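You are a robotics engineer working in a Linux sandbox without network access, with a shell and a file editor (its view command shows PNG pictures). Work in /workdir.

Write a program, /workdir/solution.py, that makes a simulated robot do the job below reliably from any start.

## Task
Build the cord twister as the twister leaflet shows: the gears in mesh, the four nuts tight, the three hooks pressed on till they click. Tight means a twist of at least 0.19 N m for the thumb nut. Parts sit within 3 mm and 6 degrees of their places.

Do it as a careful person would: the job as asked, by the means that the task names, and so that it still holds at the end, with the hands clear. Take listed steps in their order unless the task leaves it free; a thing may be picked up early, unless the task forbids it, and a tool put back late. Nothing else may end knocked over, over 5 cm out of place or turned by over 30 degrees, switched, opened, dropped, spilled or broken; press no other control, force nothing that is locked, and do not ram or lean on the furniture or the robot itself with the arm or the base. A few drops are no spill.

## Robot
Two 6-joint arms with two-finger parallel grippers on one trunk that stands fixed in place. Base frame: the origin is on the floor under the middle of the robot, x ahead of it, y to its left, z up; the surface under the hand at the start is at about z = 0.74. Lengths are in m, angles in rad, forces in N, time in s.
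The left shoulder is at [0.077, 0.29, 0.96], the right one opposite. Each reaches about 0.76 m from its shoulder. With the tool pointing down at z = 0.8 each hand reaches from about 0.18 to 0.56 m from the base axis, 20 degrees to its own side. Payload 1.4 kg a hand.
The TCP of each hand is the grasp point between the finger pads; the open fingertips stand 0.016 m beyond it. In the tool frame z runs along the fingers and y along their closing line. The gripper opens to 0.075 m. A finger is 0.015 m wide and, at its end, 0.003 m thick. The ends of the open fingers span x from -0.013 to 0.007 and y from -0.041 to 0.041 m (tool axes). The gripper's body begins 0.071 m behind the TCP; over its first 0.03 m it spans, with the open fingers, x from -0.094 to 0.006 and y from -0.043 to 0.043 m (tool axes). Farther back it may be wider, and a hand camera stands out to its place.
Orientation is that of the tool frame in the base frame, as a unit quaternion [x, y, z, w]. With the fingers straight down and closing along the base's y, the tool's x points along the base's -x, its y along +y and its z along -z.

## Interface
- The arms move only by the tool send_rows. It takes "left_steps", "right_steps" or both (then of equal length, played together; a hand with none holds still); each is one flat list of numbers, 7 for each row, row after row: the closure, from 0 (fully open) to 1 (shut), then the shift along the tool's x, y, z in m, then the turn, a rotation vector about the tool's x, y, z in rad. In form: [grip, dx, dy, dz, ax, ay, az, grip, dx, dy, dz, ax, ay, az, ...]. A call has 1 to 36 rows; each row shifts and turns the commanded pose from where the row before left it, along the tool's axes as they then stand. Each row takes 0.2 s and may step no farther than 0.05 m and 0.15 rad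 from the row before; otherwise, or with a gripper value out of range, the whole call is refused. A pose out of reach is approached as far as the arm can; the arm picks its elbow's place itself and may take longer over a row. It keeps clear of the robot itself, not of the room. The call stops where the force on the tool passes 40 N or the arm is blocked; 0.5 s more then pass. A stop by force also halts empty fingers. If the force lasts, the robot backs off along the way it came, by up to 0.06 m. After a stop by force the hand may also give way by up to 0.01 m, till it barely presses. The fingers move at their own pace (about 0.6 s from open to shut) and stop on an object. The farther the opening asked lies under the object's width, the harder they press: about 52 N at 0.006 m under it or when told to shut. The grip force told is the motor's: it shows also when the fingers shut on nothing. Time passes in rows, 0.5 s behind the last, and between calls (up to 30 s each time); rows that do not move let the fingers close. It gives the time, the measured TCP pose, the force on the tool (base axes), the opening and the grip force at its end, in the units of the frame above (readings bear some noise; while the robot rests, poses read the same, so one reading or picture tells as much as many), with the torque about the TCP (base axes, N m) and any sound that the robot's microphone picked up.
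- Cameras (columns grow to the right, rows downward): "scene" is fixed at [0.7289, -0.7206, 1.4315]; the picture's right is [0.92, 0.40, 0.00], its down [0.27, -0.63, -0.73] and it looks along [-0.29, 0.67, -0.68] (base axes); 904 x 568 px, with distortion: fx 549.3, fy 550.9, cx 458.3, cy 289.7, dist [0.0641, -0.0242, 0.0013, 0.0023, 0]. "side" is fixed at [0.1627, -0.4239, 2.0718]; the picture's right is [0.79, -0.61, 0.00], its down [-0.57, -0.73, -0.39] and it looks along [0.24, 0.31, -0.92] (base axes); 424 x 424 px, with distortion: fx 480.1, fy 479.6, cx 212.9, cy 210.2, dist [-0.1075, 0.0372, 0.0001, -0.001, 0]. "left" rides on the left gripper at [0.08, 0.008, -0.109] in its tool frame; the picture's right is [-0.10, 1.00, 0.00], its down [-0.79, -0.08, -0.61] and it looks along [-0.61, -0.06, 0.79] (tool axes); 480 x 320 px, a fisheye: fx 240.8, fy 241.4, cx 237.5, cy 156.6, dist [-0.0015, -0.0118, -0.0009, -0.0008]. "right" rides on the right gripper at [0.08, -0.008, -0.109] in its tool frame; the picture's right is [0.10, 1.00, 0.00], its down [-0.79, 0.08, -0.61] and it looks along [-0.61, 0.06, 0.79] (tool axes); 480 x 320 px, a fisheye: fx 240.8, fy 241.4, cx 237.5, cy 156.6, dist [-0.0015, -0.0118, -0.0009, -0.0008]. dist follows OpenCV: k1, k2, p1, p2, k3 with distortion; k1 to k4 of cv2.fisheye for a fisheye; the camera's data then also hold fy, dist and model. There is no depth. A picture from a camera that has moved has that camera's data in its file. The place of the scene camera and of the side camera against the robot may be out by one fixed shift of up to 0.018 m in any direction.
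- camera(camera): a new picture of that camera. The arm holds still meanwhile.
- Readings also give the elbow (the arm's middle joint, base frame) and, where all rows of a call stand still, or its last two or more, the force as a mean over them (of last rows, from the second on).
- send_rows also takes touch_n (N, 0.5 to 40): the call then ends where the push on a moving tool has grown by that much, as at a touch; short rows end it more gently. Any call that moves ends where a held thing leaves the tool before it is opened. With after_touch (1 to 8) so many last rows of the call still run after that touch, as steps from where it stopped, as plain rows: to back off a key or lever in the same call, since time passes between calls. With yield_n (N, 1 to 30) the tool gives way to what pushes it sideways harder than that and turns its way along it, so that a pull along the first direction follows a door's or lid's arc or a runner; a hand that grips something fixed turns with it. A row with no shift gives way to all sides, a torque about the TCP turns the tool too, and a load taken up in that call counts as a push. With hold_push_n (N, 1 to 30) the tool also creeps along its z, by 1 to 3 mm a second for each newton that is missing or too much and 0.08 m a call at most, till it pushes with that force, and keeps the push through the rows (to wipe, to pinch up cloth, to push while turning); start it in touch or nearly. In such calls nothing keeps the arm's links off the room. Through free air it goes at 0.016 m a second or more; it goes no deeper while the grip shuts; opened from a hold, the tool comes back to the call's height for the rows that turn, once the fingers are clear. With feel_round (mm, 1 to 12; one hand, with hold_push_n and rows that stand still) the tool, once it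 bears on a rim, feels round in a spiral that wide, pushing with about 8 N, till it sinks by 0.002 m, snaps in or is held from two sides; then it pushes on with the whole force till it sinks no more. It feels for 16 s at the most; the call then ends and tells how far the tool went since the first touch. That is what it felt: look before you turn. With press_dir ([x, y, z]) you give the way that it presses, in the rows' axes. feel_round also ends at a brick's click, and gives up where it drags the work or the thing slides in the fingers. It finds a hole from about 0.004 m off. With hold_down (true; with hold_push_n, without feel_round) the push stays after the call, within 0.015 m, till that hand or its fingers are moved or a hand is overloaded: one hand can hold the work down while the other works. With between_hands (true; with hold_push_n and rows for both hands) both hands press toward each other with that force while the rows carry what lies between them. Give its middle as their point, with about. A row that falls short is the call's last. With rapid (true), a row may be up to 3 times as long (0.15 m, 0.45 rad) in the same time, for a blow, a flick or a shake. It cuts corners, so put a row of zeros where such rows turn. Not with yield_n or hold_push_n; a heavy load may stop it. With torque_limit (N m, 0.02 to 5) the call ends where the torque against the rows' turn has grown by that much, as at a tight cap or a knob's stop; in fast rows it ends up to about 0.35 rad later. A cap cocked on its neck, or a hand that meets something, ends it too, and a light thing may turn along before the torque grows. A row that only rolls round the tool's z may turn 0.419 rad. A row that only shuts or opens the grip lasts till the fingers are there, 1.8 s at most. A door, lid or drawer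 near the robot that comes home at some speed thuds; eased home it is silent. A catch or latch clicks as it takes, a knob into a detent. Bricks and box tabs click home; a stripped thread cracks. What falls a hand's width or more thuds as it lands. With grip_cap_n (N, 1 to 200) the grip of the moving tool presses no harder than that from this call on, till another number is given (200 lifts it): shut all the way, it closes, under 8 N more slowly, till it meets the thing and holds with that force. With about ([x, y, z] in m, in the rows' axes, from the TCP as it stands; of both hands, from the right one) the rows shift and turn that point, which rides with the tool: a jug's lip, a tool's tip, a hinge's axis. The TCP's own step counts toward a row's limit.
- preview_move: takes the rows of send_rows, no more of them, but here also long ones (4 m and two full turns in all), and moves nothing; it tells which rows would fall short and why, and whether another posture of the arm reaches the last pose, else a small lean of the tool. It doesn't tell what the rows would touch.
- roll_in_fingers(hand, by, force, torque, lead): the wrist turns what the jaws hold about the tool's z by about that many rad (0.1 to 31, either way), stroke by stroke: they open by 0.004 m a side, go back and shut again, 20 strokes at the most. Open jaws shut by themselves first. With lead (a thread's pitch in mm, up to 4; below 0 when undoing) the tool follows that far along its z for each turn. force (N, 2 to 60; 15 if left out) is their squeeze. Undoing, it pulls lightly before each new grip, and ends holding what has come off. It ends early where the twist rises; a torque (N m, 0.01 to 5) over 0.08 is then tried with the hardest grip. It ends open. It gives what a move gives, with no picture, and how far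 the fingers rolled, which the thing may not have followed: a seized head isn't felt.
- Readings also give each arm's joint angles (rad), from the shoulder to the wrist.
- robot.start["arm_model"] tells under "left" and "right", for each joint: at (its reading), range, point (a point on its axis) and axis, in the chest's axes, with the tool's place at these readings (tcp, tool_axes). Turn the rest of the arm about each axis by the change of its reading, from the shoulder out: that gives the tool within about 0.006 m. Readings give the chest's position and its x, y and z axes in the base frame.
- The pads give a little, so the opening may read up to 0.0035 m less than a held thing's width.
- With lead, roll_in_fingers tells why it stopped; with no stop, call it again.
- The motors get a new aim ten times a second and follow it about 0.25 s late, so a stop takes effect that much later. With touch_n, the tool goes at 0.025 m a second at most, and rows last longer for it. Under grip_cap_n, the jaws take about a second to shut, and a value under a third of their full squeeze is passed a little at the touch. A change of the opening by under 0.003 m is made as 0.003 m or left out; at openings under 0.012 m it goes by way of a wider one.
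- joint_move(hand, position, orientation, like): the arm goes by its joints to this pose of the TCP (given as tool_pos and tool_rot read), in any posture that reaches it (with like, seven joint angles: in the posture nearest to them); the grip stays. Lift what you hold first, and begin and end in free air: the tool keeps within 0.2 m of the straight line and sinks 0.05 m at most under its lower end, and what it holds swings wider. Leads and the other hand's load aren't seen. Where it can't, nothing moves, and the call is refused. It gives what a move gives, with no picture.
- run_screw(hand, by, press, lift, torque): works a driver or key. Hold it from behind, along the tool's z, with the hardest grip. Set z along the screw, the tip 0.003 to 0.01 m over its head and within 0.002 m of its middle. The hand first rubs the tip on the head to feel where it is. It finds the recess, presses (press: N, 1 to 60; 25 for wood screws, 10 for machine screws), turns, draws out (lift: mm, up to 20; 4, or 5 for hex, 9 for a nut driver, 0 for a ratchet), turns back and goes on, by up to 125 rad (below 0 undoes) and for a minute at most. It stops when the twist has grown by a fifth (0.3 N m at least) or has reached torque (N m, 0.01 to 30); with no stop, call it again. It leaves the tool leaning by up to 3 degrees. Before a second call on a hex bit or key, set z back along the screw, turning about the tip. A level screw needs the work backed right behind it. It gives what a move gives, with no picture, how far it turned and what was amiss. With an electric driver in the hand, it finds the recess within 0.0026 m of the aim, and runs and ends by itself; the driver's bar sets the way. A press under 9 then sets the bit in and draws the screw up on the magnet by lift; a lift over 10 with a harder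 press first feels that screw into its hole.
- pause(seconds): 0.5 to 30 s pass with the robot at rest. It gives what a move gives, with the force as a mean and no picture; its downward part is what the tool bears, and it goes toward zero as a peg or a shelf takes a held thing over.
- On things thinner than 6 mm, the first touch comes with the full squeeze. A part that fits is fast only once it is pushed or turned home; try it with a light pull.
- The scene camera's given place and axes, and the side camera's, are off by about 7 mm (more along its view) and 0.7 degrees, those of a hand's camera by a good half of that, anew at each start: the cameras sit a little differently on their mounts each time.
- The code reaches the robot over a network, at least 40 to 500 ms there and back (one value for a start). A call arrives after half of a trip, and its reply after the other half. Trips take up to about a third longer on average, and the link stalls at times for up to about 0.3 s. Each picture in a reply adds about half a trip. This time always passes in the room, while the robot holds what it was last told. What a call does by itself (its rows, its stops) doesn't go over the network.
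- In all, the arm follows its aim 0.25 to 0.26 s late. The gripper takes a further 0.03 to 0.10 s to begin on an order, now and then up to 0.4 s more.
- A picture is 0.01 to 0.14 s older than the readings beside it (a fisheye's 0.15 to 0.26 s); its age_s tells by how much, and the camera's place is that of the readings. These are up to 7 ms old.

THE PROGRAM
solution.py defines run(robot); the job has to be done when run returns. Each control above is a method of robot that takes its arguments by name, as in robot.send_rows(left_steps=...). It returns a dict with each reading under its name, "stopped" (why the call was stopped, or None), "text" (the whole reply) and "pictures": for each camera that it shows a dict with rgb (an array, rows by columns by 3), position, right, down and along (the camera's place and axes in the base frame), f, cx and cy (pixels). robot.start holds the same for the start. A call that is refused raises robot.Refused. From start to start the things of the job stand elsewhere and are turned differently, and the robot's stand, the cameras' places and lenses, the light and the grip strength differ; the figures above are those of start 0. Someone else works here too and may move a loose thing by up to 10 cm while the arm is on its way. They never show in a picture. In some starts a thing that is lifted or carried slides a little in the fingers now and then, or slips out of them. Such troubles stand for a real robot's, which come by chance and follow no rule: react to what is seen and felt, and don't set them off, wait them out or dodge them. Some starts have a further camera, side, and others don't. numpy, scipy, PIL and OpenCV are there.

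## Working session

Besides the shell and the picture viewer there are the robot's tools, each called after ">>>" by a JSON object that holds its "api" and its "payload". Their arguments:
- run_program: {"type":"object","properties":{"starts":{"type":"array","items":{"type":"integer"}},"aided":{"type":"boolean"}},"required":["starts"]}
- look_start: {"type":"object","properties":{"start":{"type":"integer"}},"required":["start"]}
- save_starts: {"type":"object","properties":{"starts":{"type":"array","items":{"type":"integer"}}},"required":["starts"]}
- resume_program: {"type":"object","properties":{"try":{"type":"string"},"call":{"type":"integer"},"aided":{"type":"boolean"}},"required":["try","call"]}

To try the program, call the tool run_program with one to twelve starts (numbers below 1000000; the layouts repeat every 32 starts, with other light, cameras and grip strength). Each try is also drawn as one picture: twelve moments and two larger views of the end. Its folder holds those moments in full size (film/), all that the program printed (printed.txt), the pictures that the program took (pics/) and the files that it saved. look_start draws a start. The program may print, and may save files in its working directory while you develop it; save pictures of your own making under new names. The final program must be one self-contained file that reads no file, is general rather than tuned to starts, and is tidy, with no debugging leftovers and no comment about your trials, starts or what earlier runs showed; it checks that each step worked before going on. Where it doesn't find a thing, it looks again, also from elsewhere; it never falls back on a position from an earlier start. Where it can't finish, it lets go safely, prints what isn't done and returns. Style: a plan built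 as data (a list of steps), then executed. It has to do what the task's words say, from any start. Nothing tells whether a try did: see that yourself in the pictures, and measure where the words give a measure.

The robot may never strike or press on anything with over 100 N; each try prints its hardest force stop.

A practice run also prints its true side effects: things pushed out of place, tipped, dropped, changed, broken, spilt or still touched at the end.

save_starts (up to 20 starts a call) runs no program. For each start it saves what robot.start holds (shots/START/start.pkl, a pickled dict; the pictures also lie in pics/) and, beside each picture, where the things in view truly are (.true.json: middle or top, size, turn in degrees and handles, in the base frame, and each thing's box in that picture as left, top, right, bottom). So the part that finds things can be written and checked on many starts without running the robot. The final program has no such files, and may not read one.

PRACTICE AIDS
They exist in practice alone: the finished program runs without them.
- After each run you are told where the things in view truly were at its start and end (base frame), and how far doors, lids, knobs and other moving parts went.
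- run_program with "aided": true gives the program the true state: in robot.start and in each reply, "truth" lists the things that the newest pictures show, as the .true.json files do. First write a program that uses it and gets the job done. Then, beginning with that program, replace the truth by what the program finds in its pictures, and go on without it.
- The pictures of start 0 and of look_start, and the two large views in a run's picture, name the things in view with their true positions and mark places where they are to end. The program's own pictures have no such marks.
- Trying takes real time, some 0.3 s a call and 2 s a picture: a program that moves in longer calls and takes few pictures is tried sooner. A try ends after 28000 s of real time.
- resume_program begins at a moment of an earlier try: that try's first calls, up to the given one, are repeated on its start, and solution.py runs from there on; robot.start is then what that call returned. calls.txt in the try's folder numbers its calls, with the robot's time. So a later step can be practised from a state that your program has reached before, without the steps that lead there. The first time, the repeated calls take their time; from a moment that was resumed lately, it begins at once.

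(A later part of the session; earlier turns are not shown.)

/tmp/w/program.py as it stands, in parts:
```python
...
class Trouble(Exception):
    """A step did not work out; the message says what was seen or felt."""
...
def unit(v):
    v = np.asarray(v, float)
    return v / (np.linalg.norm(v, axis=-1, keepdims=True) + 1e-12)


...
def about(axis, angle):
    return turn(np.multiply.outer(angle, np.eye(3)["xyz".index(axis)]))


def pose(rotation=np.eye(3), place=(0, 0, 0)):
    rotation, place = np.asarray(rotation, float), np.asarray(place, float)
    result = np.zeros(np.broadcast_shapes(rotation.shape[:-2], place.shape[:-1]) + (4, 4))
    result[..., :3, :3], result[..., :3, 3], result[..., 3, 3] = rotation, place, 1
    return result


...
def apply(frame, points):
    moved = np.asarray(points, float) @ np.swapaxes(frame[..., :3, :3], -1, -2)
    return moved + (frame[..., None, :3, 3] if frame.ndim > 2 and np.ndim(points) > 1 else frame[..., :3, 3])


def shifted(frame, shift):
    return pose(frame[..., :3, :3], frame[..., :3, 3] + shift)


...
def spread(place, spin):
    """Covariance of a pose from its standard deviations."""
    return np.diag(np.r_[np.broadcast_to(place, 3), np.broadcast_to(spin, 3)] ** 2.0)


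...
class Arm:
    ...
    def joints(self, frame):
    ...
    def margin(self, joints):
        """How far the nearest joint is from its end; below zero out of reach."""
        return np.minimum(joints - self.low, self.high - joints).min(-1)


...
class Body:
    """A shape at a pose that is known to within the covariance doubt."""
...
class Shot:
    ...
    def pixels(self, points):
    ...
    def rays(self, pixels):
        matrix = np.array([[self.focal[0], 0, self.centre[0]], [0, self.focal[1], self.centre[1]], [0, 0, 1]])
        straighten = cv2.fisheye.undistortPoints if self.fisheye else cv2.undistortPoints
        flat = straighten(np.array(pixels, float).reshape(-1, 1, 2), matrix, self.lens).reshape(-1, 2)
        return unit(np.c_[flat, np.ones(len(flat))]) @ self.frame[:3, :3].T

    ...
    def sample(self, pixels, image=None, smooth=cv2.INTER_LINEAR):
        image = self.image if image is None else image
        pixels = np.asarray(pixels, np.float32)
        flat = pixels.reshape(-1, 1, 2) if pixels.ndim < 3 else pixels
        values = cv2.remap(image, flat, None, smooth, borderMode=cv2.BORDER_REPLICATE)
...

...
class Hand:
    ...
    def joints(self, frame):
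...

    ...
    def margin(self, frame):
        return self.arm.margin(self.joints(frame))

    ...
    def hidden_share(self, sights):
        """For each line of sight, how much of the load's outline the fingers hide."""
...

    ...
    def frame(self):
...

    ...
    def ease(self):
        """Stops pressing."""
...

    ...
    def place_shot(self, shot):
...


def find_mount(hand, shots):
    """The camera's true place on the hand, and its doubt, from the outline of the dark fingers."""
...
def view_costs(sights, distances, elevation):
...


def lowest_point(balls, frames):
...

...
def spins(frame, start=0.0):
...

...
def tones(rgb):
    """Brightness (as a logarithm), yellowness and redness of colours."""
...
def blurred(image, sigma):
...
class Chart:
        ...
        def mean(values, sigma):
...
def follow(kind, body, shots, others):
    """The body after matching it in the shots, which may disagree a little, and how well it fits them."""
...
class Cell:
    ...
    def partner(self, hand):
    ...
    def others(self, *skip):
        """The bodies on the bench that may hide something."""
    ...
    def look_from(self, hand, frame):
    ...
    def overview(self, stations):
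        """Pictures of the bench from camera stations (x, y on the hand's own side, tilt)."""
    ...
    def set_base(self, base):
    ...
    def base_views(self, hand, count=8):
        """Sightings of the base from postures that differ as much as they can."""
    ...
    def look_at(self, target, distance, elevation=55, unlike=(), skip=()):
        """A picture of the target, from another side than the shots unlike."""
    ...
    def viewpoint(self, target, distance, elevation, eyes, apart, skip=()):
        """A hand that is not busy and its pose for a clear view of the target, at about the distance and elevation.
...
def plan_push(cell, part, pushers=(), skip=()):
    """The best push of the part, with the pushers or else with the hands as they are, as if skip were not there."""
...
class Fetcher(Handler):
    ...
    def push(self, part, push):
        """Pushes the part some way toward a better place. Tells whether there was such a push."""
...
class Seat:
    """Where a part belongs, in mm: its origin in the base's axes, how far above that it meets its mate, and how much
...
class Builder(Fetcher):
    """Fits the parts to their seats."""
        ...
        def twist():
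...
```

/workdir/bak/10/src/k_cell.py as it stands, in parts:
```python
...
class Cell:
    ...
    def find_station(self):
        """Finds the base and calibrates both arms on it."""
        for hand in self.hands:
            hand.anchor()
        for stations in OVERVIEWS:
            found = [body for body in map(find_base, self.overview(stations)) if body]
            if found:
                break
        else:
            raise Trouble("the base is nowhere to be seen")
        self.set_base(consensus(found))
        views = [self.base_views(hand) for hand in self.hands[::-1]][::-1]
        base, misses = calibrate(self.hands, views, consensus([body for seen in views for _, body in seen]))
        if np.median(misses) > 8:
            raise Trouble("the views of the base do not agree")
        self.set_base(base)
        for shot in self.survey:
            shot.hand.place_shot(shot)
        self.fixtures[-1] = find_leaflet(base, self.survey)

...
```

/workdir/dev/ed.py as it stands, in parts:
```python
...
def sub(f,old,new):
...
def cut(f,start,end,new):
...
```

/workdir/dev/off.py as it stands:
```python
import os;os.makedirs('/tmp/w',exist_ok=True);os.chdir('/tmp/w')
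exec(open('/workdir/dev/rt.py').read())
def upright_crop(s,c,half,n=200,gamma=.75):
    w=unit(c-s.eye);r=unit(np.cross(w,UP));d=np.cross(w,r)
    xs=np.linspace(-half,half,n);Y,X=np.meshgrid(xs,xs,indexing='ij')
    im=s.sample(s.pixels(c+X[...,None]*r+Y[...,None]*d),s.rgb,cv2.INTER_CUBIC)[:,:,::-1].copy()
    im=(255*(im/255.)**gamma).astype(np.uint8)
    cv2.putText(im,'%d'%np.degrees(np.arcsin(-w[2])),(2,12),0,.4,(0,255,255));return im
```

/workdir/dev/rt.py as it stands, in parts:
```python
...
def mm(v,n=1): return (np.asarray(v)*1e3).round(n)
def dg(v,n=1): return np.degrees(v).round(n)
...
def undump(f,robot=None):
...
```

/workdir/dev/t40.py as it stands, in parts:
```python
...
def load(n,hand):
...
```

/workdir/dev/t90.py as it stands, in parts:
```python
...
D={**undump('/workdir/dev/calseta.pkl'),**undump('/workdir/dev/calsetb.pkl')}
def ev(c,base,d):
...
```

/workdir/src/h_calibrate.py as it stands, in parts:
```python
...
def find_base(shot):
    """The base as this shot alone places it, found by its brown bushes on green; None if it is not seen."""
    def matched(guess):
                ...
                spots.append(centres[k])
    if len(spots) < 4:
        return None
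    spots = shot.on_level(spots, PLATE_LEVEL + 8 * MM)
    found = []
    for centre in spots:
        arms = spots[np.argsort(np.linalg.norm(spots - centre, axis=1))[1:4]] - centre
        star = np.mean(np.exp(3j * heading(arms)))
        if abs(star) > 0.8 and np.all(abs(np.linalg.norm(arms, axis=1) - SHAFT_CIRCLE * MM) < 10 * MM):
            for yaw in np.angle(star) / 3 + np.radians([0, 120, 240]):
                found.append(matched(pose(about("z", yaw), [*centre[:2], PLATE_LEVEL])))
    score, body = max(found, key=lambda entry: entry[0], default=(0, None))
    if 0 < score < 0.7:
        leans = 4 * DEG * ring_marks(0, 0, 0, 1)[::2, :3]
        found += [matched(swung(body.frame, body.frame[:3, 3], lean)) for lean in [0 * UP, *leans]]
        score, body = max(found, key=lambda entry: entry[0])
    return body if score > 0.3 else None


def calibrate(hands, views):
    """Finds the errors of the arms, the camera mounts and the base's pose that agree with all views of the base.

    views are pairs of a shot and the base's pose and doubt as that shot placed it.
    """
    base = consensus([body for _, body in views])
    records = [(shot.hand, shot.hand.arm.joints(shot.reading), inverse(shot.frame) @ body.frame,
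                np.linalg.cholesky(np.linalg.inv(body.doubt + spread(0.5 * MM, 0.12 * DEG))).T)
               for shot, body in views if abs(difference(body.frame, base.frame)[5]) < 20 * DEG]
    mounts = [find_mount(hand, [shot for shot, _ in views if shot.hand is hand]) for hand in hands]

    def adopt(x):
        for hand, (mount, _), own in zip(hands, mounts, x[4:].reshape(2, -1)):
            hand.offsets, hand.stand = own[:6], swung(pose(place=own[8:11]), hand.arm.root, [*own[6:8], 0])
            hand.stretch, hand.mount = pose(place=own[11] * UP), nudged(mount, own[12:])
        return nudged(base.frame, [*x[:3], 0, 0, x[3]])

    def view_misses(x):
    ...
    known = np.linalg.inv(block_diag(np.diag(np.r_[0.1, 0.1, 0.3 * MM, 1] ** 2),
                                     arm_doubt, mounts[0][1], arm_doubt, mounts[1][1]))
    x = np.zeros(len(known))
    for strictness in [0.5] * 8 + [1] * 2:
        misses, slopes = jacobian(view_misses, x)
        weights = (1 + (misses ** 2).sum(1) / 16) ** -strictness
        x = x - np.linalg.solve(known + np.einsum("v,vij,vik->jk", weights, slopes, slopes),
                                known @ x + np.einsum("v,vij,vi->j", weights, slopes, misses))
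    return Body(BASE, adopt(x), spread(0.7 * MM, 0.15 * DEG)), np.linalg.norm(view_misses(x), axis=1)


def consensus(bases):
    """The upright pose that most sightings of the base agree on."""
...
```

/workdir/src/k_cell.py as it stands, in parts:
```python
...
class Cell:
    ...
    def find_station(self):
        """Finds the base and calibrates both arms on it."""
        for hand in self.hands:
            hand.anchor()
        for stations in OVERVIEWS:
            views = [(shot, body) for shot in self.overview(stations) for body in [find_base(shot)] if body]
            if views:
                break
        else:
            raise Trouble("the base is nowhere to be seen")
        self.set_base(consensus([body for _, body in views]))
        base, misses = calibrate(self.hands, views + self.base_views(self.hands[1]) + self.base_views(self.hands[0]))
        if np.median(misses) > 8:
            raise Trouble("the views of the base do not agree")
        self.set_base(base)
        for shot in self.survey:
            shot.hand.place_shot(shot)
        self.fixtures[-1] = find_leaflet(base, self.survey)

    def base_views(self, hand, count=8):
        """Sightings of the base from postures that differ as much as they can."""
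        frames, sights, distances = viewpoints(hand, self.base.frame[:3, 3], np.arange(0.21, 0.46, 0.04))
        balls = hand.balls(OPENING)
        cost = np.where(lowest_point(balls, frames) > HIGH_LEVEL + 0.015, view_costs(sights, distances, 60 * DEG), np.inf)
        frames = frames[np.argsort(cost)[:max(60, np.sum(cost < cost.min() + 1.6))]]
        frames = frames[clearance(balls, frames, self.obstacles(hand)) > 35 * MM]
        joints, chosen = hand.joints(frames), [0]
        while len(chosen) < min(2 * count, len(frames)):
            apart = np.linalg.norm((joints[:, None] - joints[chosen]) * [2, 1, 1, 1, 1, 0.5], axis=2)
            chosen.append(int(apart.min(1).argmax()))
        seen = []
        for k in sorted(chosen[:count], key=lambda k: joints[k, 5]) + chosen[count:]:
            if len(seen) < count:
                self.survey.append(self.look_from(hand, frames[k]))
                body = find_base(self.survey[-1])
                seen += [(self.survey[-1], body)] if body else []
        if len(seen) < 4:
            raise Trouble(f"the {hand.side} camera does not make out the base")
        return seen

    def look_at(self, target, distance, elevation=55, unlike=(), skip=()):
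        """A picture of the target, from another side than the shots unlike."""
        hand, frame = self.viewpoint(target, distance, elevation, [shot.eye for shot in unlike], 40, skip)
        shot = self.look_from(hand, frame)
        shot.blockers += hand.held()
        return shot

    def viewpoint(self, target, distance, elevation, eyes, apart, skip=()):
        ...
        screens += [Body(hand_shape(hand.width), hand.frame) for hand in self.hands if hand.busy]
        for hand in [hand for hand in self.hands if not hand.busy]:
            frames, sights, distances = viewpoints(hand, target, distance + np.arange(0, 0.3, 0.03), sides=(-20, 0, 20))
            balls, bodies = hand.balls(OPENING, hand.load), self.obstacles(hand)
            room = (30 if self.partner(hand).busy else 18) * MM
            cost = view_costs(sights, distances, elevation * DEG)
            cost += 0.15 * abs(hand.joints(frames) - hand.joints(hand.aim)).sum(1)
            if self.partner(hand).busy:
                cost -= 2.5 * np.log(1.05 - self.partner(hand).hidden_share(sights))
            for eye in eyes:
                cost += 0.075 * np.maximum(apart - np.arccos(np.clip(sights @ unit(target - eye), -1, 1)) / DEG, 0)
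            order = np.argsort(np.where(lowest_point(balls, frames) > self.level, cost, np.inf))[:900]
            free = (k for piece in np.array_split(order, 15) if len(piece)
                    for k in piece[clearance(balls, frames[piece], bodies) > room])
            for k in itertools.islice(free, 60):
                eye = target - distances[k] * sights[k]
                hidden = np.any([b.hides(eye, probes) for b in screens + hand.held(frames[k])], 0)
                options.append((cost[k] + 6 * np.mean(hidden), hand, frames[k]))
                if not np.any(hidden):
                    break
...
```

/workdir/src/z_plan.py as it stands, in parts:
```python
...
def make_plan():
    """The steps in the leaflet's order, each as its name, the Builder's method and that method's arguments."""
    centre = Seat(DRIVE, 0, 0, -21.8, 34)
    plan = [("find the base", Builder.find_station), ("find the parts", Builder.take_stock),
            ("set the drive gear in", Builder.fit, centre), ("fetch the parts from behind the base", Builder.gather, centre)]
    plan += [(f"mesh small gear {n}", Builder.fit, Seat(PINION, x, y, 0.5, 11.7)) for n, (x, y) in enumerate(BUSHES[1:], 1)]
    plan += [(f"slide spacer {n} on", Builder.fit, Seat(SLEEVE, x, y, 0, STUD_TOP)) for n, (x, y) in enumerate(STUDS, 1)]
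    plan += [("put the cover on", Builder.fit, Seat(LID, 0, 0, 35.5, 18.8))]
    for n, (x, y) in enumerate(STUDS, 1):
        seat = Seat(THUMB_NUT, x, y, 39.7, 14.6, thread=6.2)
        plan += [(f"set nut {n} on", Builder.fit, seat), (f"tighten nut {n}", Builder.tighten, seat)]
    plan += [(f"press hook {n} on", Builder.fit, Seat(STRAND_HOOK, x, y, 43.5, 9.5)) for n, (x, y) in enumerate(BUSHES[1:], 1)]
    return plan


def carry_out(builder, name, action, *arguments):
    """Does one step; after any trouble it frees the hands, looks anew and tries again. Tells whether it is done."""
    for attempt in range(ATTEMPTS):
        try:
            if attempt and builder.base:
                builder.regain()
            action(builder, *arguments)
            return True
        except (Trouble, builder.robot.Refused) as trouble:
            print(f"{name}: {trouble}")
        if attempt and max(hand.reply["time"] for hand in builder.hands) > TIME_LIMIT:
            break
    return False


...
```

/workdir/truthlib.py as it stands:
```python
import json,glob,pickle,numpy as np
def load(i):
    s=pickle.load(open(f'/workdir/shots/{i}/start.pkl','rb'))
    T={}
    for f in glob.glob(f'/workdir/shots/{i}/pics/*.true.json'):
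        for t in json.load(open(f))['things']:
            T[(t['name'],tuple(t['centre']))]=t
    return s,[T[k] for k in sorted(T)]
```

```bash
cd /workdir && cat > /tmp/e3.py <<'E'
exec(open('/workdir/dev/ed.py').read())
cut('k_cell','''            views = [(shot, body) for shot in self.overview''','''        self.fixtures[-1] = find_leaflet''','''            found = [body for body in map(find_base, self.overview(stations)) if body]
            if found:
                break
        else:
            raise Trouble("the base is nowhere to be seen")
        self.set_base(consensus(found))
        for hand in self.hands[::-1]:
            self.view_base(hand)
        for _ in range(3):
            base, misses = calibrate(self.hands, self.survey)
        if np.median(misses) > 8:
            raise Trouble("the views of the base do not agree")
        self.set_base(base)
''')
sub('k_cell','''    def base_views(self, hand, count=8):
        """Sightings of the base from postures that differ as much as they can."""''','''    def view_base(self, hand, count=8):
        """Takes pictures of the base from postures that differ as much as they can."""''')
cut('k_cell','''        seen = []
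        for k in sorted(chosen''','''    def look_at(''','''        seen = 0
        for k in sorted(chosen[:count], key=lambda k: joints[k, 5]) + chosen[count:]:
            if seen < count:
                self.survey.append(self.look_from(hand, frames[k]))
                seen += find_base(self.survey[-1]) is not None
        if seen < 4:
            raise Trouble(f"the {hand.side} camera does not make out the base")

''')
cut('h_cal','def calibrate(','    records = [','''def calibrate(hands, shots):
    """Finds the errors of the arms, the camera mounts and the base's pose that agree with all views of the base.

    Gives the base, and by how many times its doubt each view misses it. The shots are placed anew.
    """
    views = [(shot, body) for shot, body in zip(shots, map(find_base, shots)) if body]
    base = consensus([body for _, body in views])
''')
sub('h_cal','''    return Body(BASE, adopt(x), spread(0.7 * MM, 0.15 * DEG)), np.linalg.norm(view_misses(x), axis=1)
''','''    misses = np.linalg.norm(view_misses(x), axis=1)
    for shot in shots:
        shot.hand.place_shot(shot)
    return Body(BASE, adopt(x), spread(0.7 * MM, 0.15 * DEG)), misses
''')
sub('z_plan','if attempt and builder.base:','if attempt and builder.parts:')
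E
python /tmp/e3.py
cat > dev/t91.py <<'E'
exec(open('/workdir/dev/t90.py').read().split('for s in sys.argv')[0])
for s in sys.argv[1:]:
  for ex in (0,1):
    c=undump(f'/workdir/runs/039_start{s}/cp_1.pkl')
    for h in c.hands: h.mount,h.offsets,h.stand=h.told_mount,-ex*np.r_[0,0,0,np.sign(h.offsets[3:])]*3*DEG,pose()
    for sh in c.survey: sh.hand.place_shot(sh)
    for it in range(3):
        t=time.process_time();base,miss=calibrate(c.hands,c.survey)
        print(s,ex,it,len(miss),np.median(miss).round(1),miss.max().round(1),*ev(c,base.frame,D[s]).values(),f'{time.process_time()-t:.1f}s',flush=True)
E
(python dev/t91.py 59 33 56 > /tmp/a.txt 2>&1 &) ; python dev/t91.py 41 60 62 > /tmp/b.txt 2>&1; sleep 10; cat /tmp/a.txt /tmp/b.txt | sed "s/np.float64//g; s/  */ /g; s/'//g; s/array//g" | cut -c1-260
```

```text
59 0 0 20 2.1 29.6 ((3.3), (10.8)) ((2.5), (5.3)) 4.3s
59 0 1 20 1.9 5.7 ((3.2), (10.7)) ((2.5), (5.6)) 3.1s
59 0 2 20 1.9 5.7 ((3.2), (10.7)) ((2.5), (5.6)) 3.1s
59 1 0 9 1.6 29.6 ((3.4), (12.5)) ((2.9), (5.9)) 2.5s
59 1 1 20 1.9 5.7 ((3.2), (10.7)) ((2.5), (5.6)) 3.2s
59 1 2 20 1.9 5.7 ((3.2), (10.7)) ((2.5), (5.6)) 3.2s
33 0 0 20 1.6 3.3 ((2.7), (5.2)) ((2.7), (5.9)) 3.2s
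33 0 1 21 1.7 3.3 ((2.5), (4.6)) ((2.3), (5.2)) 3.1s
33 0 2 21 1.7 3.3 ((2.5), (4.6)) ((2.3), (5.2)) 3.1s
33 1 0 16 1.7 28.3 ((2.7), (5.2)) ((2.7), (5.9)) 3.4s
33 1 1 21 1.7 3.3 ((2.5), (4.6)) ((2.3), (5.2)) 3.0s
33 1 2 21 1.7 3.3 ((2.5), (4.6)) ((2.3), (5.2)) 3.0s
56 0 0 20 1.6 5.1 ((2.6), (8.6)) ((2.8), (5.2)) 3.1s
56 0 1 20 1.6 4.8 ((2.7), (8.7)) ((2.8), (5.3)) 3.0s
56 0 2 20 1.6 4.8 ((2.7), (8.7)) ((2.8), (5.3)) 3.1s
56 1 0 17 1.7 25.2 ((2.7), (8.6)) ((2.8), (5.0)) 3.3s
56 1 1 20 1.6 4.8 ((2.7), (8.7)) ((2.8), (5.3)) 3.2s
56 1 2 20 1.6 4.8 ((2.7), (8.7)) ((2.8), (5.3)) 3.2s
41 0 0 20 2.0 33.3 ((2.1), (4.0)) ((2.4), (3.8)) 4.4s
41 0 1 20 2.2 3.9 ((2.0), (3.6)) ((2.2), (3.4)) 3.1s
41 0 2 20 2.2 3.9 ((2.0), (3.6)) ((2.2), (3.4)) 3.1s
41 1 0 14 2.4 45.2 ((2.3), (4.0)) ((2.4), (3.7)) 3.2s
41 1 1 20 2.2 3.9 ((2.0), (3.6)) ((2.2), (3.4)) 3.2s
41 1 2 20 2.2 3.9 ((2.0), (3.6)) ((2.2), (3.4)) 3.2s
60 0 0 19 1.8 3.8 ((3.1), (8.1)) ((2.4), (4.4)) 3.0s
60 0 1 19 1.8 3.9 ((3.2), (8.2)) ((2.4), (4.4)) 3.0s
60 0 2 19 1.8 3.9 ((3.2), (8.2)) ((2.4), (4.4)) 2.9s
60 1 0 13 1.9 16.5 ((3.1), (7.1)) ((2.5), (3.9)) 2.2s
60 1 1 19 1.8 3.9 ((3.1), (8.1)) ((2.4), (4.4)) 2.9s
60 1 2 19 1.8 3.9 ((3.1), (8.1)) ((2.4), (4.4)) 2.8s
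62 0 0 19 2.0 4.2 ((1.8), (2.9)) ((2.8), (7.6)) 2.8s
62 0 1 19 2.0 4.3 ((1.8), (3.0)) ((2.8), (7.6)) 2.9s
62 0 2 19 2.0 4.3 ((1.8), (3.0)) ((2.8), (7.6)) 2.9s
62 1 0 13 1.9 3.9 ((1.9), (3.6)) ((2.8), (7.0)) 2.1s
62 1 1 19 2.0 4.4 ((1.8), (3.0)) ((2.8), (7.6)) 3.0s
62 1 2 19 2.0 4.4 ((1.8), (3.0)) ((2.8), (7.6)) 3.1s
```

```bash
cd /workdir && cat > /tmp/e4.py <<'E'
exec(open('/workdir/dev/ed.py').read())
cut('h_cal','''        if abs(star) > 0.8 and''','''    score, body = max(found, key=lambda entry: entry[0], default''','''        scales = np.linalg.norm(arms, axis=1) / (SHAFT_CIRCLE * MM)
        if abs(star) > 0.75 and np.all(abs(np.log(scales)) < 0.4):
            place = shot.eye + (centre - shot.eye) / scales.mean() - 8 * MM * UP
            found += [matched(pose(about("z", yaw), place)) for yaw in np.angle(star) / 3 + np.radians([0, 120, 240])]
''')
sub('h_cal','mounts = [find_mount(hand, [shot for shot, _ in views if shot.hand is hand]) for hand in hands]','mounts = [find_mount(hand, [shot for shot in shots if shot.hand is hand]) for hand in hands]')
sub('h_cal','''    misses = np.linalg.norm(view_misses(x), axis=1)
    for shot in shots:
        shot.hand.place_shot(shot)
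    return Body(BASE, adopt(x), spread(0.7 * MM, 0.15 * DEG)), misses
''','''    agreeing = [record[0] for record, miss in zip(records, view_misses(x)) if np.linalg.norm(miss) < 8]
    for shot in shots:
        shot.hand.place_shot(shot)
    return Body(BASE, adopt(x), spread(0.7 * MM, 0.15 * DEG)), min(map(agreeing.count, hands))
''')
sub('h_cal','Gives the base, and by how many times its doubt each view misses it. The shots are placed anew.','Gives the base, and how many views of each hand at least agree with it. The shots are placed anew.')
sub('k_cell','''            base, misses = calibrate(self.hands, self.survey)
        if np.median(misses) > 8:
''','''            base, agreeing = calibrate(self.hands, self.survey)
        if agreeing < 5:
''')
sub('k_cell','''        if seen < 4:
            raise Trouble(f"the {hand.side} camera does not make out the base")
''','')
E
python /tmp/e4.py
sed -i 's/len(miss),np.median(miss).round(1),miss.max().round(1)/miss/; s/for it in range(3)/for it in range(2)/' dev/t91.py
(python dev/t91.py 59 33 56 > /tmp/a.txt 2>&1 &) ; python dev/t91.py 41 60 62 > /tmp/b.txt 2>&1; sleep 10; cat /tmp/a.txt /tmp/b.txt | sed "s/np.float64//g; s/  */ /g; s/'//g; s/array//g" | cut -c1-260
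```

```text
59 0 0 10 ((3.2), (10.6)) ((2.5), (5.4)) 3.4s
59 0 1 10 ((3.2), (10.7)) ((2.5), (5.6)) 3.4s
59 1 0 10 ((3.2), (10.6)) ((2.5), (5.4)) 3.7s
59 1 1 10 ((3.2), (10.7)) ((2.5), (5.6)) 3.4s
33 0 0 10 ((2.5), (4.7)) ((2.4), (5.5)) 3.6s
33 0 1 10 ((2.5), (4.6)) ((2.3), (5.3)) 3.5s
33 1 0 10 ((2.7), (4.8)) ((2.8), (5.8)) 3.8s
33 1 1 10 ((2.5), (4.6)) ((2.3), (5.3)) 3.5s
56 0 0 9 ((2.7), (8.7)) ((2.8), (5.3)) 3.6s
56 0 1 9 ((2.7), (8.7)) ((2.8), (5.3)) 3.6s
56 1 0 9 ((2.7), (8.5)) ((2.8), (5.5)) 3.4s
56 1 1 9 ((2.7), (8.7)) ((2.8), (5.3)) 3.6s
41 0 0 9 ((2.0), (3.4)) ((2.1), (3.4)) 3.5s
41 0 1 9 ((2.0), (3.6)) ((2.2), (3.4)) 3.4s
41 1 0 9 ((2.0), (3.4)) ((2.1), (3.5)) 3.5s
41 1 1 9 ((2.0), (3.6)) ((2.2), (3.4)) 3.4s
60 0 0 9 ((3.1), (8.1)) ((2.4), (4.5)) 3.4s
60 0 1 9 ((3.1), (8.1)) ((2.4), (4.4)) 3.3s
60 1 0 9 ((3.1), (8.0)) ((2.4), (4.5)) 3.3s
60 1 1 9 ((3.1), (8.1)) ((2.4), (4.4)) 3.3s
62 0 0 8 ((1.8), (3.0)) ((2.8), (7.7)) 3.4s
62 0 1 8 ((1.8), (3.0)) ((2.8), (7.6)) 3.4s
62 1 0 8 ((1.8), (3.0)) ((2.8), (7.7)) 3.5s
62 1 1 8 ((1.8), (3.0)) ((2.8), (7.6)) 3.4s
```

```bash
cd /workdir && grep -h "Error" runs/03*/log.txt | sort | uniq -c | sort -rn | head; cat > dev/t92.py <<'E'
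exec(open('/workdir/dev/off.py').read())
seen=set()
for f in sorted(glob.glob('/workdir/runs/039_start*/cc/*.pkl')):
    c,side,seat,base,shot=undump(f);key=(f[:26],tuple(seat.place))
    if key in seen: continue
    seen.add(key);h=[h for h in c.hands if h.side==side][0];o=c.partner(h)
    target=apply(c.base.frame,seat.place+(seat.depth+6*MM)*UP);eye=apply(h.frame,h.mount[:3,3])
    def desc(fr):
        e=apply(fr,o.mount[:3,3]);s=unit(target-e)
        return f'hid {h.hidden_share(s[None])[0]:.2f} apart {dg(np.arccos(s@unit(target-eye)),0):4.0f} el {dg(np.arcsin(-s[2]),0):3.0f} d {mm(np.linalg.norm(target-e),0):4.0f}'
    t=time.process_time()
    try: new=desc(c.viewpoint(target,0.19+seat.kind.shape.radius,40,[eye],75)[1])
    except Trouble as e: new=str(e)
    print(f[23:25],seat.kind.name[-5:],round(float(np.degrees(np.arctan2(-h.frame[2,0],-h.frame[2,2])))),'|',desc(o.frame),'|',new,f'{time.process_time()-t:.1f}',flush=True)
E
timeout 560 python dev/t92.py
```

```text
      9 TimeoutError: LIMIT
33 cover 43 | hid 0.19 apart   87 el  32 d  292 | hid 0.18 apart   87 el  32 d  292 0.2
33 b nut 51 | hid 0.73 apart   95 el  26 d  265 | hid 0.62 apart   92 el  19 d  264 0.1
33 b nut 21 | hid 0.78 apart   88 el  23 d  266 | hid 0.59 apart   95 el   7 d  234 0.2
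33 b nut 31 | hid 0.85 apart   87 el  26 d  265 | hid 0.48 apart  105 el   2 d  234 0.3
33 hook 80 | hid 0.79 apart   84 el  32 d  331 | hid 0.79 apart   85 el  32 d  332 0.4
33 hook 81 | hid 0.50 apart  113 el  37 d  269 | hid 0.50 apart  113 el  37 d  272 0.4
37 cover 24 | hid 0.22 apart   82 el  37 d  324 | hid 0.22 apart   82 el  37 d  322 0.1
37 b nut 0 | hid 1.00 apart   72 el  35 d  234 | hid 0.52 apart  111 el   2 d  234 0.4
37 hook 80 | hid 0.29 apart  157 el  40 d  271 | hid 0.29 apart  157 el  40 d  272 0.1
37 hook 80 | hid 0.86 apart   76 el  27 d  245 | hid 0.64 apart   96 el  15 d  242 0.6
38  gear 0 | hid 0.12 apart   67 el  24 d  278 | hid 0.12 apart   68 el  24 d  276 0.2
38 cover 44 | hid 0.24 apart   87 el  36 d  293 | hid 0.24 apart   87 el  36 d  292 0.1
38 b nut 41 | hid 0.88 apart   84 el  27 d  267 | hid 0.52 apart   83 el   2 d  264 0.3
38 b nut -37 | hid 0.31 apart   74 el  16 d  207 | hid 0.31 apart   74 el  16 d  204 0.1
38 hook 76 | hid 0.23 apart  150 el  41 d  273 | hid 0.23 apart  150 el  42 d  272 0.1
41 cover 25 | hid 0.19 apart   75 el  32 d  293 | hid 0.19 apart   75 el  32 d  292 0.1
41 b nut 7 | hid 0.85 apart   82 el  18 d  264 | hid 0.58 apart   75 el   7 d  234 0.3
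41 hook 80 | hid 0.57 apart  126 el  37 d  242 | hid 0.43 apart  170 el  23 d  242 0.3
41 hook 75 | hid 0.64 apart  109 el  27 d  212 | hid 0.64 apart  110 el  28 d  212 0.4
50  gear 0 | hid 0.06 apart   63 el  17 d  249 | hid 0.06 apart   63 el  17 d  246 0.3
50 cover 19 | hid 0.19 apart   80 el  32 d  291 | hid 0.19 apart   80 el  33 d  292 0.1
50 hook 70 | hid 0.54 apart  121 el  37 d  242 | hid 0.43 apart  125 el  37 d  242 0.2
50 hook 81 | hid 0.79 apart   78 el  32 d  272 | hid 0.57 apart   82 el   9 d  242 0.4
54 cover 19 | hid 0.21 apart   73 el  37 d  293 | hid 0.21 apart   73 el  37 d  292 0.1
54 b nut 81 | hid 0.44 apart  132 el  37 d  236 | hid 0.29 apart  159 el  39 d  264 0.4
54 hook 74 | hid 0.57 apart  120 el  27 d  211 | hid 0.29 apart  159 el  32 d  272 0.2
55  gear 1 | hid 0.22 apart   50 el  37 d  307 | hid 0.14 apart   54 el  34 d  306 0.4
55 cover 34 | hid 0.18 apart   79 el  35 d  292 | hid 0.18 apart   79 el  35 d  292 0.1
55 hook 75 | hid 0.50 apart  115 el  37 d  242 | hid 0.50 apart  115 el  37 d  242 0.2
55 hook 70 | hid 0.50 apart  107 el  27 d  242 | hid 0.50 apart  108 el  28 d  242 0.3
56 pacer 49 | hid 0.71 apart  102 el  27 d  236 | hid 0.62 apart  104 el  32 d  269 0.1
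56 cover 44 | hid 0.17 apart   86 el  30 d  292 | hid 0.17 apart   87 el  29 d  292 0.2
56 b nut 40 | hid 0.93 apart   88 el  27 d  266 | hid 0.45 apart   74 el   2 d  264 0.2
56 b nut 46 | hid 0.88 apart   99 el  37 d  266 | hid 0.52 apart  114 el  38 d  324 0.4
59  gear 40 | hid 0.12 apart   82 el  37 d  275 | hid 0.12 apart   83 el  37 d  276 0.2
59 pacer 51 | hid 0.75 apart   76 el  28 d  240 | hid 0.75 apart   76 el  28 d  239 0.1
59 pacer 35 | hid 0.62 apart   96 el  38 d  300 | hid 0.62 apart   95 el  39 d  299 0.2
59 cover 44 | hid 0.21 apart   79 el  29 d  294 | hid 0.21 apart   79 el  29 d  292 0.1
59 b nut 51 | hid 0.70 apart   97 el  32 d  265 | hid 0.59 apart   99 el  15 d  234 0.3
60  gear 45 | hid 0.19 apart   79 el  37 d  286 | hid 0.19 apart   79 el  37 d  285 0.2
60 cover 54 | hid 0.32 apart   94 el  40 d  321 | hid 0.32 apart   94 el  40 d  322 0.4
60 b nut 37 | hid 0.85 apart   84 el  27 d  266 | hid 0.65 apart   89 el  13 d  264 0.1
60 b nut 46 | hid 0.70 apart  102 el  17 d  235 | hid 0.70 apart  101 el  17 d  234 0.2
60 b nut 31 | hid 0.89 apart   86 el  17 d  235 | hid 0.67 apart   99 el  17 d  234 0.3
60 hook 79 | hid 0.64 apart  111 el  34 d  273 | hid 0.50 apart  129 el  29 d  272 0.4
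62  gear 56 | hid 0.32 apart  101 el  38 d  256 | hid 0.24 apart  111 el  37 d  255 0.2
```

```bash
cd /workdir && cat > /tmp/e5.py <<'E'
exec(open('/workdir/dev/ed.py').read())
sub('k_cell','cost -= 2.5 * np.log','cost -= 2.2 * np.log')
sub('k_cell','''                cost += 0.075 * np.maximum(apart - np.arccos(np.clip(sights @ unit(target - eye), -1, 1)) / DEG, 0)
''','''                cost += 0.075 * np.maximum(apart - np.arccos(abs(sights @ unit(target - eye)).clip(0, 1)) / DEG, 0)
''')
E
python /tmp/e5.py; timeout 560 python dev/t92.py | grep "nut\|hook" | cut -d'|' -f1,3; cat dev/mock.py | head -30; awk 'length>125{print FILENAME": "FNR": "length}' src/*.py; awk 'length>120' src/*.py | wc -l
```

```text
33 b nut 51 | hid 0.73 apart   95 el  27 d  264 0.1
33 b nut 21 | hid 0.59 apart   95 el   7 d  234 0.2
33 b nut 31 | hid 0.48 apart  105 el   2 d  234 0.3
33 hook 80 | hid 0.79 apart   85 el  32 d  332 0.4
33 hook 81 | hid 0.50 apart  113 el  37 d  272 0.3
37 b nut 0 | hid 0.63 apart   86 el   9 d  234 0.4
37 hook 80 | hid 0.50 apart  117 el  37 d  212 0.4
37 hook 80 | hid 0.64 apart   96 el  15 d  242 0.5
38 b nut 41 | hid 0.74 apart   92 el  19 d  264 0.3
38 b nut -37 | hid 0.31 apart   74 el  16 d  204 0.1
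38 hook 76 | hid 0.50 apart  117 el  37 d  242 0.3
41 b nut 7 | hid 0.58 apart   75 el   7 d  234 0.3
41 hook 80 | hid 0.57 apart  115 el  37 d  242 0.4
41 hook 75 | hid 0.64 apart  110 el  28 d  212 0.3
50 hook 70 | hid 0.57 apart  113 el  37 d  242 0.3
50 hook 81 | hid 0.57 apart   82 el   9 d  242 0.3
54 b nut 81 | hid 0.44 apart  131 el  37 d  234 0.5
54 hook 74 | hid 0.57 apart  119 el  28 d  212 0.3
55 hook 75 | hid 0.50 apart  115 el  37 d  242 0.2
55 hook 70 | hid 0.50 apart  108 el  28 d  242 0.2
56 b nut 40 | hid 0.45 apart   74 el   2 d  264 0.2
56 b nut 46 | hid 0.74 apart  104 el  24 d  294 0.4
59 b nut 51 | hid 0.59 apart   99 el  15 d  234 0.2
60 b nut 37 | hid 0.65 apart   89 el  13 d  264 0.1
60 b nut 46 | hid 0.70 apart  101 el  17 d  234 0.1
60 b nut 31 | hid 0.67 apart   99 el  17 d  234 0.3
60 hook 79 | hid 0.43 apart  100 el   9 d  242 0.4
exec(open('/workdir/dev/off.py').read())
import truthlib
def mock(i):
    st,T=truthlib.load(i);cell=Builder(type('r',(),{'start':st}))
    cv=np.array([t for t in T if t['name']=='gear cover'][0]['centre'])
    cell.set_base(Body(BASE,pose(place=[cv[0]-.035,cv[1]+.224,PLATE_LEVEL])))
    cell.fixtures[-1]=Body(LEAFLET,cell.base.frame@pose(place=LEAFLET_PLACE))
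    for h in cell.hands: h.command=h.reading=cell.rest_pose(h)
    for t in T:
        k=KINDS_BY[t['name']];R=about('z',np.radians(t['yaw']+(90 if k is LID else 0)))@about('y',np.radians(t['tilt']))
        F=pose(R,np.array(t['centre'])-R@k.shape.middle)
        p=Part(k,F,spread(.001,.01))
        if t['tilt']>3:
            low=apply(F,k.shape.skin)[:,2].min();lv=min((TABLE_LEVEL,MAT_LEVEL,.786),key=lambda v:abs(v-low))
            if abs(lv-low)<.0045: p.frame=shifted(F,UP*(lv-low))
        cell.parts.append(p)
    cell.beware()
    return cell
def tilt(T): return int(round(np.degrees(np.arctan2(-T[2,0],-T[2,2]))))
def local(cell,p): return mm(apply(inverse(cell.base.frame),p.middle),0)[:2].astype(int).tolist()
def pickable(cell,p):
    axes=p.frame[:3,:3];level=np.arctan2(-axes[2,1],-axes[2,0]) if abs(axes[2,2])<.99 else 0.
    try: s=Stances(cell.hands,p.kind,spins(p.frame,level),p.kind.grasps,p.kind.widths)
    except Exception as e: return None
    c=s.cost+p.kind.flaws[s.grasp];o=np.argsort(c)
    for ch in np.array_split(o,1+len(o)//200):
        if len(ch): s.check(ch,lambda h:cell.obstacles(h,[p]))
        c=np.where(s.checked,s.cost+p.kind.flaws[s.grasp],np.inf)
        if np.isfinite(c).any(): return round(c.min(),1),tilt(s.tools[c.argmin()])
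    return None
src/j_find.py: 44: 131
src/l_finder.py: 83: 127
src/m_handle.py: 144: 127
src/z_plan.py: 20: 127
17
```

```bash
cd /workdir && for r in 034 035 036 039; do echo -n "$r: "; ls runs | grep "^${r}_start" | sed 's/.*start//' | awk '{printf "%d ",$1%32}'; echo; done; awk 'length>120{print FILENAME": "FNR": "$0}' src/*.py
```

```text
034: 0 7 10 12 13 14 16 17 26 
035: 4 8 11 12 16 17 20 25 26 29 31 
036: 1 2 3 11 12 15 19 21 24 28 29 
039: 1 5 6 9 18 22 23 24 27 28 30 
src/f_hand.py: 146:         """Rows that take the command through the frames, none longer than stride or twist. The robot reads 4 decimals."""
src/j_find.py: 44:                 weight = seen * np.clip(blurred(seen, 4 * MM) * 2.5 - 1.2, 0, 1) * rays[..., 2] ** 2 / (rays * rays).sum(-1) ** 2.5
src/j_find.py: 97:             light = tones(shot.sample(shot.pixels(points).reshape(len(frames), -1, 2)))[..., 0].reshape(len(frames), 2, -1)
src/j_find.py: 126:     """By how much the brightness of the hook's barrel changes more round it than along it, as that of bare metal does."""
src/j_find.py: 184:         peaks += [found[k] for k in range(len(ring)) if found[k][0] >= max(found[k - 1][0], found[k + 1 - len(ring)][0])]
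src/k_cell.py: 114:         cost = np.where(lowest_point(balls, frames) > HIGH_LEVEL + 0.015, view_costs(sights, distances, 60 * DEG), np.inf)
src/l_finder.py: 83:             found = [follow(kind, Body(kind.shape, frame, spread(4 * MM, 5 * DEG)), shots, self.others()) for frame in guesses]
src/m_handle.py: 144:             gentle, anyhow = [hand.part.frame], spins(self.base.frame @ pose(place=RAILS.middle * [1, 1, 0] + RAILS.high * UP))
src/n_push.py: 52:             self.front = np.vstack([self.front[::4], np.pad(apply(load.frame, np.vstack(rims)[:, :3]), ((0, 0), (0, 1)))])
src/n_push.py: 108:                 ease[alive[kept]] = np.minimum(ease[alive[kept]], np.interp(room, [-2, -1.9, 2, 3.4], [0, 0.15, 0.6, 1]))
src/o_build.py: 108:             if all(cost > 12 for cost, _, _ in options) and any(self.push(part, plan_push(self, part)) for part in parts):
src/o_build.py: 161:             shaft = Body(SHAFT_END, base @ pose(place=seat.place * [1, 1, 0]), spread(np.array([1, 1, 0.4]) * MM, 0.1 * DEG))
src/o_build.py: 293:                     free = np.minimum(hand.margin(frames @ grasp), hand.margin(shifted(frames @ grasp, 25 * MM * UP))) > 0.05
src/z_plan.py: 13:             ("set the drive gear in", Builder.fit, centre), ("fetch the parts from behind the base", Builder.gather, centre)]
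src/z_plan.py: 14:     plan += [(f"mesh small gear {n}", Builder.fit, Seat(PINION, x, y, 0.5, 11.7)) for n, (x, y) in enumerate(BUSHES[1:], 1)]
src/z_plan.py: 15:     plan += [(f"slide spacer {n} on", Builder.fit, Seat(SLEEVE, x, y, 0, STUD_TOP)) for n, (x, y) in enumerate(STUDS, 1)]
src/z_plan.py: 20:     plan += [(f"press hook {n} on", Builder.fit, Seat(STRAND_HOOK, x, y, 43.5, 9.5)) for n, (x, y) in enumerate(BUSHES[1:], 1)]
```

```bash
cd /workdir && cat > /tmp/e6.py <<'E'
exec(open('/workdir/dev/ed.py').read())
sub('f_hand','"""Rows that take the command through the frames, none longer than stride or twist. The robot reads 4 decimals."""','"""Rows that take the command through the frames, none longer than stride or twist, to four decimals."""')
sub('j_find','''                weight = seen * np.clip(blurred(seen, 4 * MM) * 2.5 - 1.2, 0, 1) * rays[..., 2] ** 2 / (rays * rays).sum(-1) ** 2.5
''','''                sharpness = rays[..., 2] ** 2 / (rays * rays).sum(-1) ** 2.5
                weight = seen * np.clip(blurred(seen, 4 * MM) * 2.5 - 1.2, 0, 1) * sharpness
''')
sub('j_find','''            light = tones(shot.sample(shot.pixels(points).reshape(len(frames), -1, 2)))[..., 0].reshape(len(frames), 2, -1)
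''','''            pixels = shot.pixels(points).reshape(len(frames), -1, 2)
            light = tones(shot.sample(pixels))[..., 0].reshape(len(frames), 2, -1)
''')
sub('j_find','''"""By how much the brightness of the hook's barrel changes more round it than along it, as that of bare metal does."""''','''"""By how much the brightness of the hook's barrel changes more round it than along it, as on bare metal."""''')
sub('j_find','''        peaks += [found[k] for k in range(len(ring)) if found[k][0] >= max(found[k - 1][0], found[k + 1 - len(ring)][0])]
''','''        overlaps = np.array([overlap for overlap, _ in found])
        peaks += itertools.compress(found, overlaps >= np.maximum(np.roll(overlaps, 1), np.roll(overlaps, -1)))
''')
sub('k_cell','''        cost = np.where(lowest_point(balls, frames) > HIGH_LEVEL + 0.015, view_costs(sights, distances, 60 * DEG), np.inf)
''','''        high = lowest_point(balls, frames) > HIGH_LEVEL + 15 * MM
        cost = np.where(high, view_costs(sights, distances, 60 * DEG), np.inf)
''')
sub('l_finder','''            found = [follow(kind, Body(kind.shape, frame, spread(4 * MM, 5 * DEG)), shots, self.others()) for frame in guesses]
''','''            found = [follow(kind, Body(kind.shape, frame, spread(4 * MM, 5 * DEG)), shots, self.others())
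                     for frame in guesses]
''')
sub('m_handle','''            gentle, anyhow = [hand.part.frame], spins(self.base.frame @ pose(place=RAILS.middle * [1, 1, 0] + RAILS.high * UP))
''','''            on_rails = self.base.frame @ pose(place=RAILS.middle * [1, 1, 0] + RAILS.high * UP)
            gentle, anyhow = [hand.part.frame], spins(on_rails)
''')
sub('n_push','''            self.front = np.vstack([self.front[::4], np.pad(apply(load.frame, np.vstack(rims)[:, :3]), ((0, 0), (0, 1)))])
''','''            skin = apply(load.frame, np.vstack(rims)[:, :3])
            self.front = np.vstack([self.front[::4], np.c_[skin, np.zeros(len(skin))]])
''')
sub('n_push','''                ease[alive[kept]] = np.minimum(ease[alive[kept]], np.interp(room, [-2, -1.9, 2, 3.4], [0, 0.15, 0.6, 1]))
''','''                roomy = np.interp(room, [-2, -1.9, 2, 3.4], [0, 0.15, 0.6, 1])
                ease[alive[kept]] = np.minimum(ease[alive[kept]], roomy)
''')
sub('o_build','''            if all(cost > 12 for cost, _, _ in options) and any(self.push(part, plan_push(self, part)) for part in parts):
''','''            awkward = all(cost > 12 for cost, _, _ in options)
            if awkward and any(self.push(part, plan_push(self, part)) for part in parts):
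''')
sub('o_build','''            shaft = Body(SHAFT_END, base @ pose(place=seat.place * [1, 1, 0]), spread(np.array([1, 1, 0.4]) * MM, 0.1 * DEG))
''','''            doubt = spread(np.array([1, 1, 0.4]) * MM, 0.1 * DEG)
            shaft = Body(SHAFT_END, base @ pose(place=seat.place * [1, 1, 0]), doubt)
''')
sub('o_build','''                    free = np.minimum(hand.margin(frames @ grasp), hand.margin(shifted(frames @ grasp, 25 * MM * UP))) > 0.05
''','''                    free = np.all([hand.margin(shifted(frames @ grasp, z * MM * UP)) > 0.05 for z in (0, 25)], 0)
''')
cut('z_plan','''    centre = Seat(DRIVE''','''    return plan
''','''    centre, shafts, studs = Seat(DRIVE, 0, 0, -21.8, 34), list(enumerate(BUSHES[1:], 1)), list(enumerate(STUDS, 1))
    plan = [("find the base", Builder.find_station),
            ("find the parts", Builder.take_stock),
            ("set the drive gear in", Builder.fit, centre),
            ("fetch the parts from behind the base", Builder.gather, centre)]
    plan += [(f"mesh small gear {n}", Builder.fit, Seat(PINION, x, y, 0.5, 11.7)) for n, (x, y) in shafts]
    plan += [(f"slide spacer {n} on", Builder.fit, Seat(SLEEVE, x, y, 0, STUD_TOP)) for n, (x, y) in studs]
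    plan += [("put the cover on", Builder.fit, Seat(LID, 0, 0, 35.5, 18.8))]
    for n, (x, y) in studs:
        seat = Seat(THUMB_NUT, x, y, 39.7, 14.6, thread=6.2)
        plan += [(f"set nut {n} on", Builder.fit, seat), (f"tighten nut {n}", Builder.tighten, seat)]
    plan += [(f"press hook {n} on", Builder.fit, Seat(STRAND_HOOK, x, y, 43.5, 9.5)) for n, (x, y) in shafts]
''')
E
python /tmp/e6.py; python dev/chk.py; awk 'length>120' src/*.py | wc -l; cat solution.py; grep -n "jiggle\|slide_on\|enter" dev/h.py | cut -c1-120; df -h /workdir | tail -1; free -m | head -2
```

```text
undefined {}
unused []
self.x undefined set()
attrs unused set()
long [] lines 2560
0
LIMIT=3700
SKIP=lambda n:n.startswith('tighten') and n[-1]!='4123'[START%4]
exec(open('/workdir/dev/h.py').read())
56:wrapfn(M.Builder,'slide_on',lambda r,t,c,h,s,tool,rest:say('  SLID',r,pdiff(h.frame,tool),'rest',mm(rest)))
58:wrapfn(M.Builder,'enter',lambda r,t,c,h,rim:(say('  ENTER',r,pdiff(h.frame@h.load.frame,rim@h.load.frame),'F',h.force
67:wrapfn(M.Builder,'jiggle',before=lambda c,h,r,t:(say('  JIGGLE',mm(r)),NOTE.append('jig')))
/dev/vda        252G   12G   70G  15% /
               total        used        free      shared  buff/cache   available
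Mem:            3984         431        3275          13         554        3553
```

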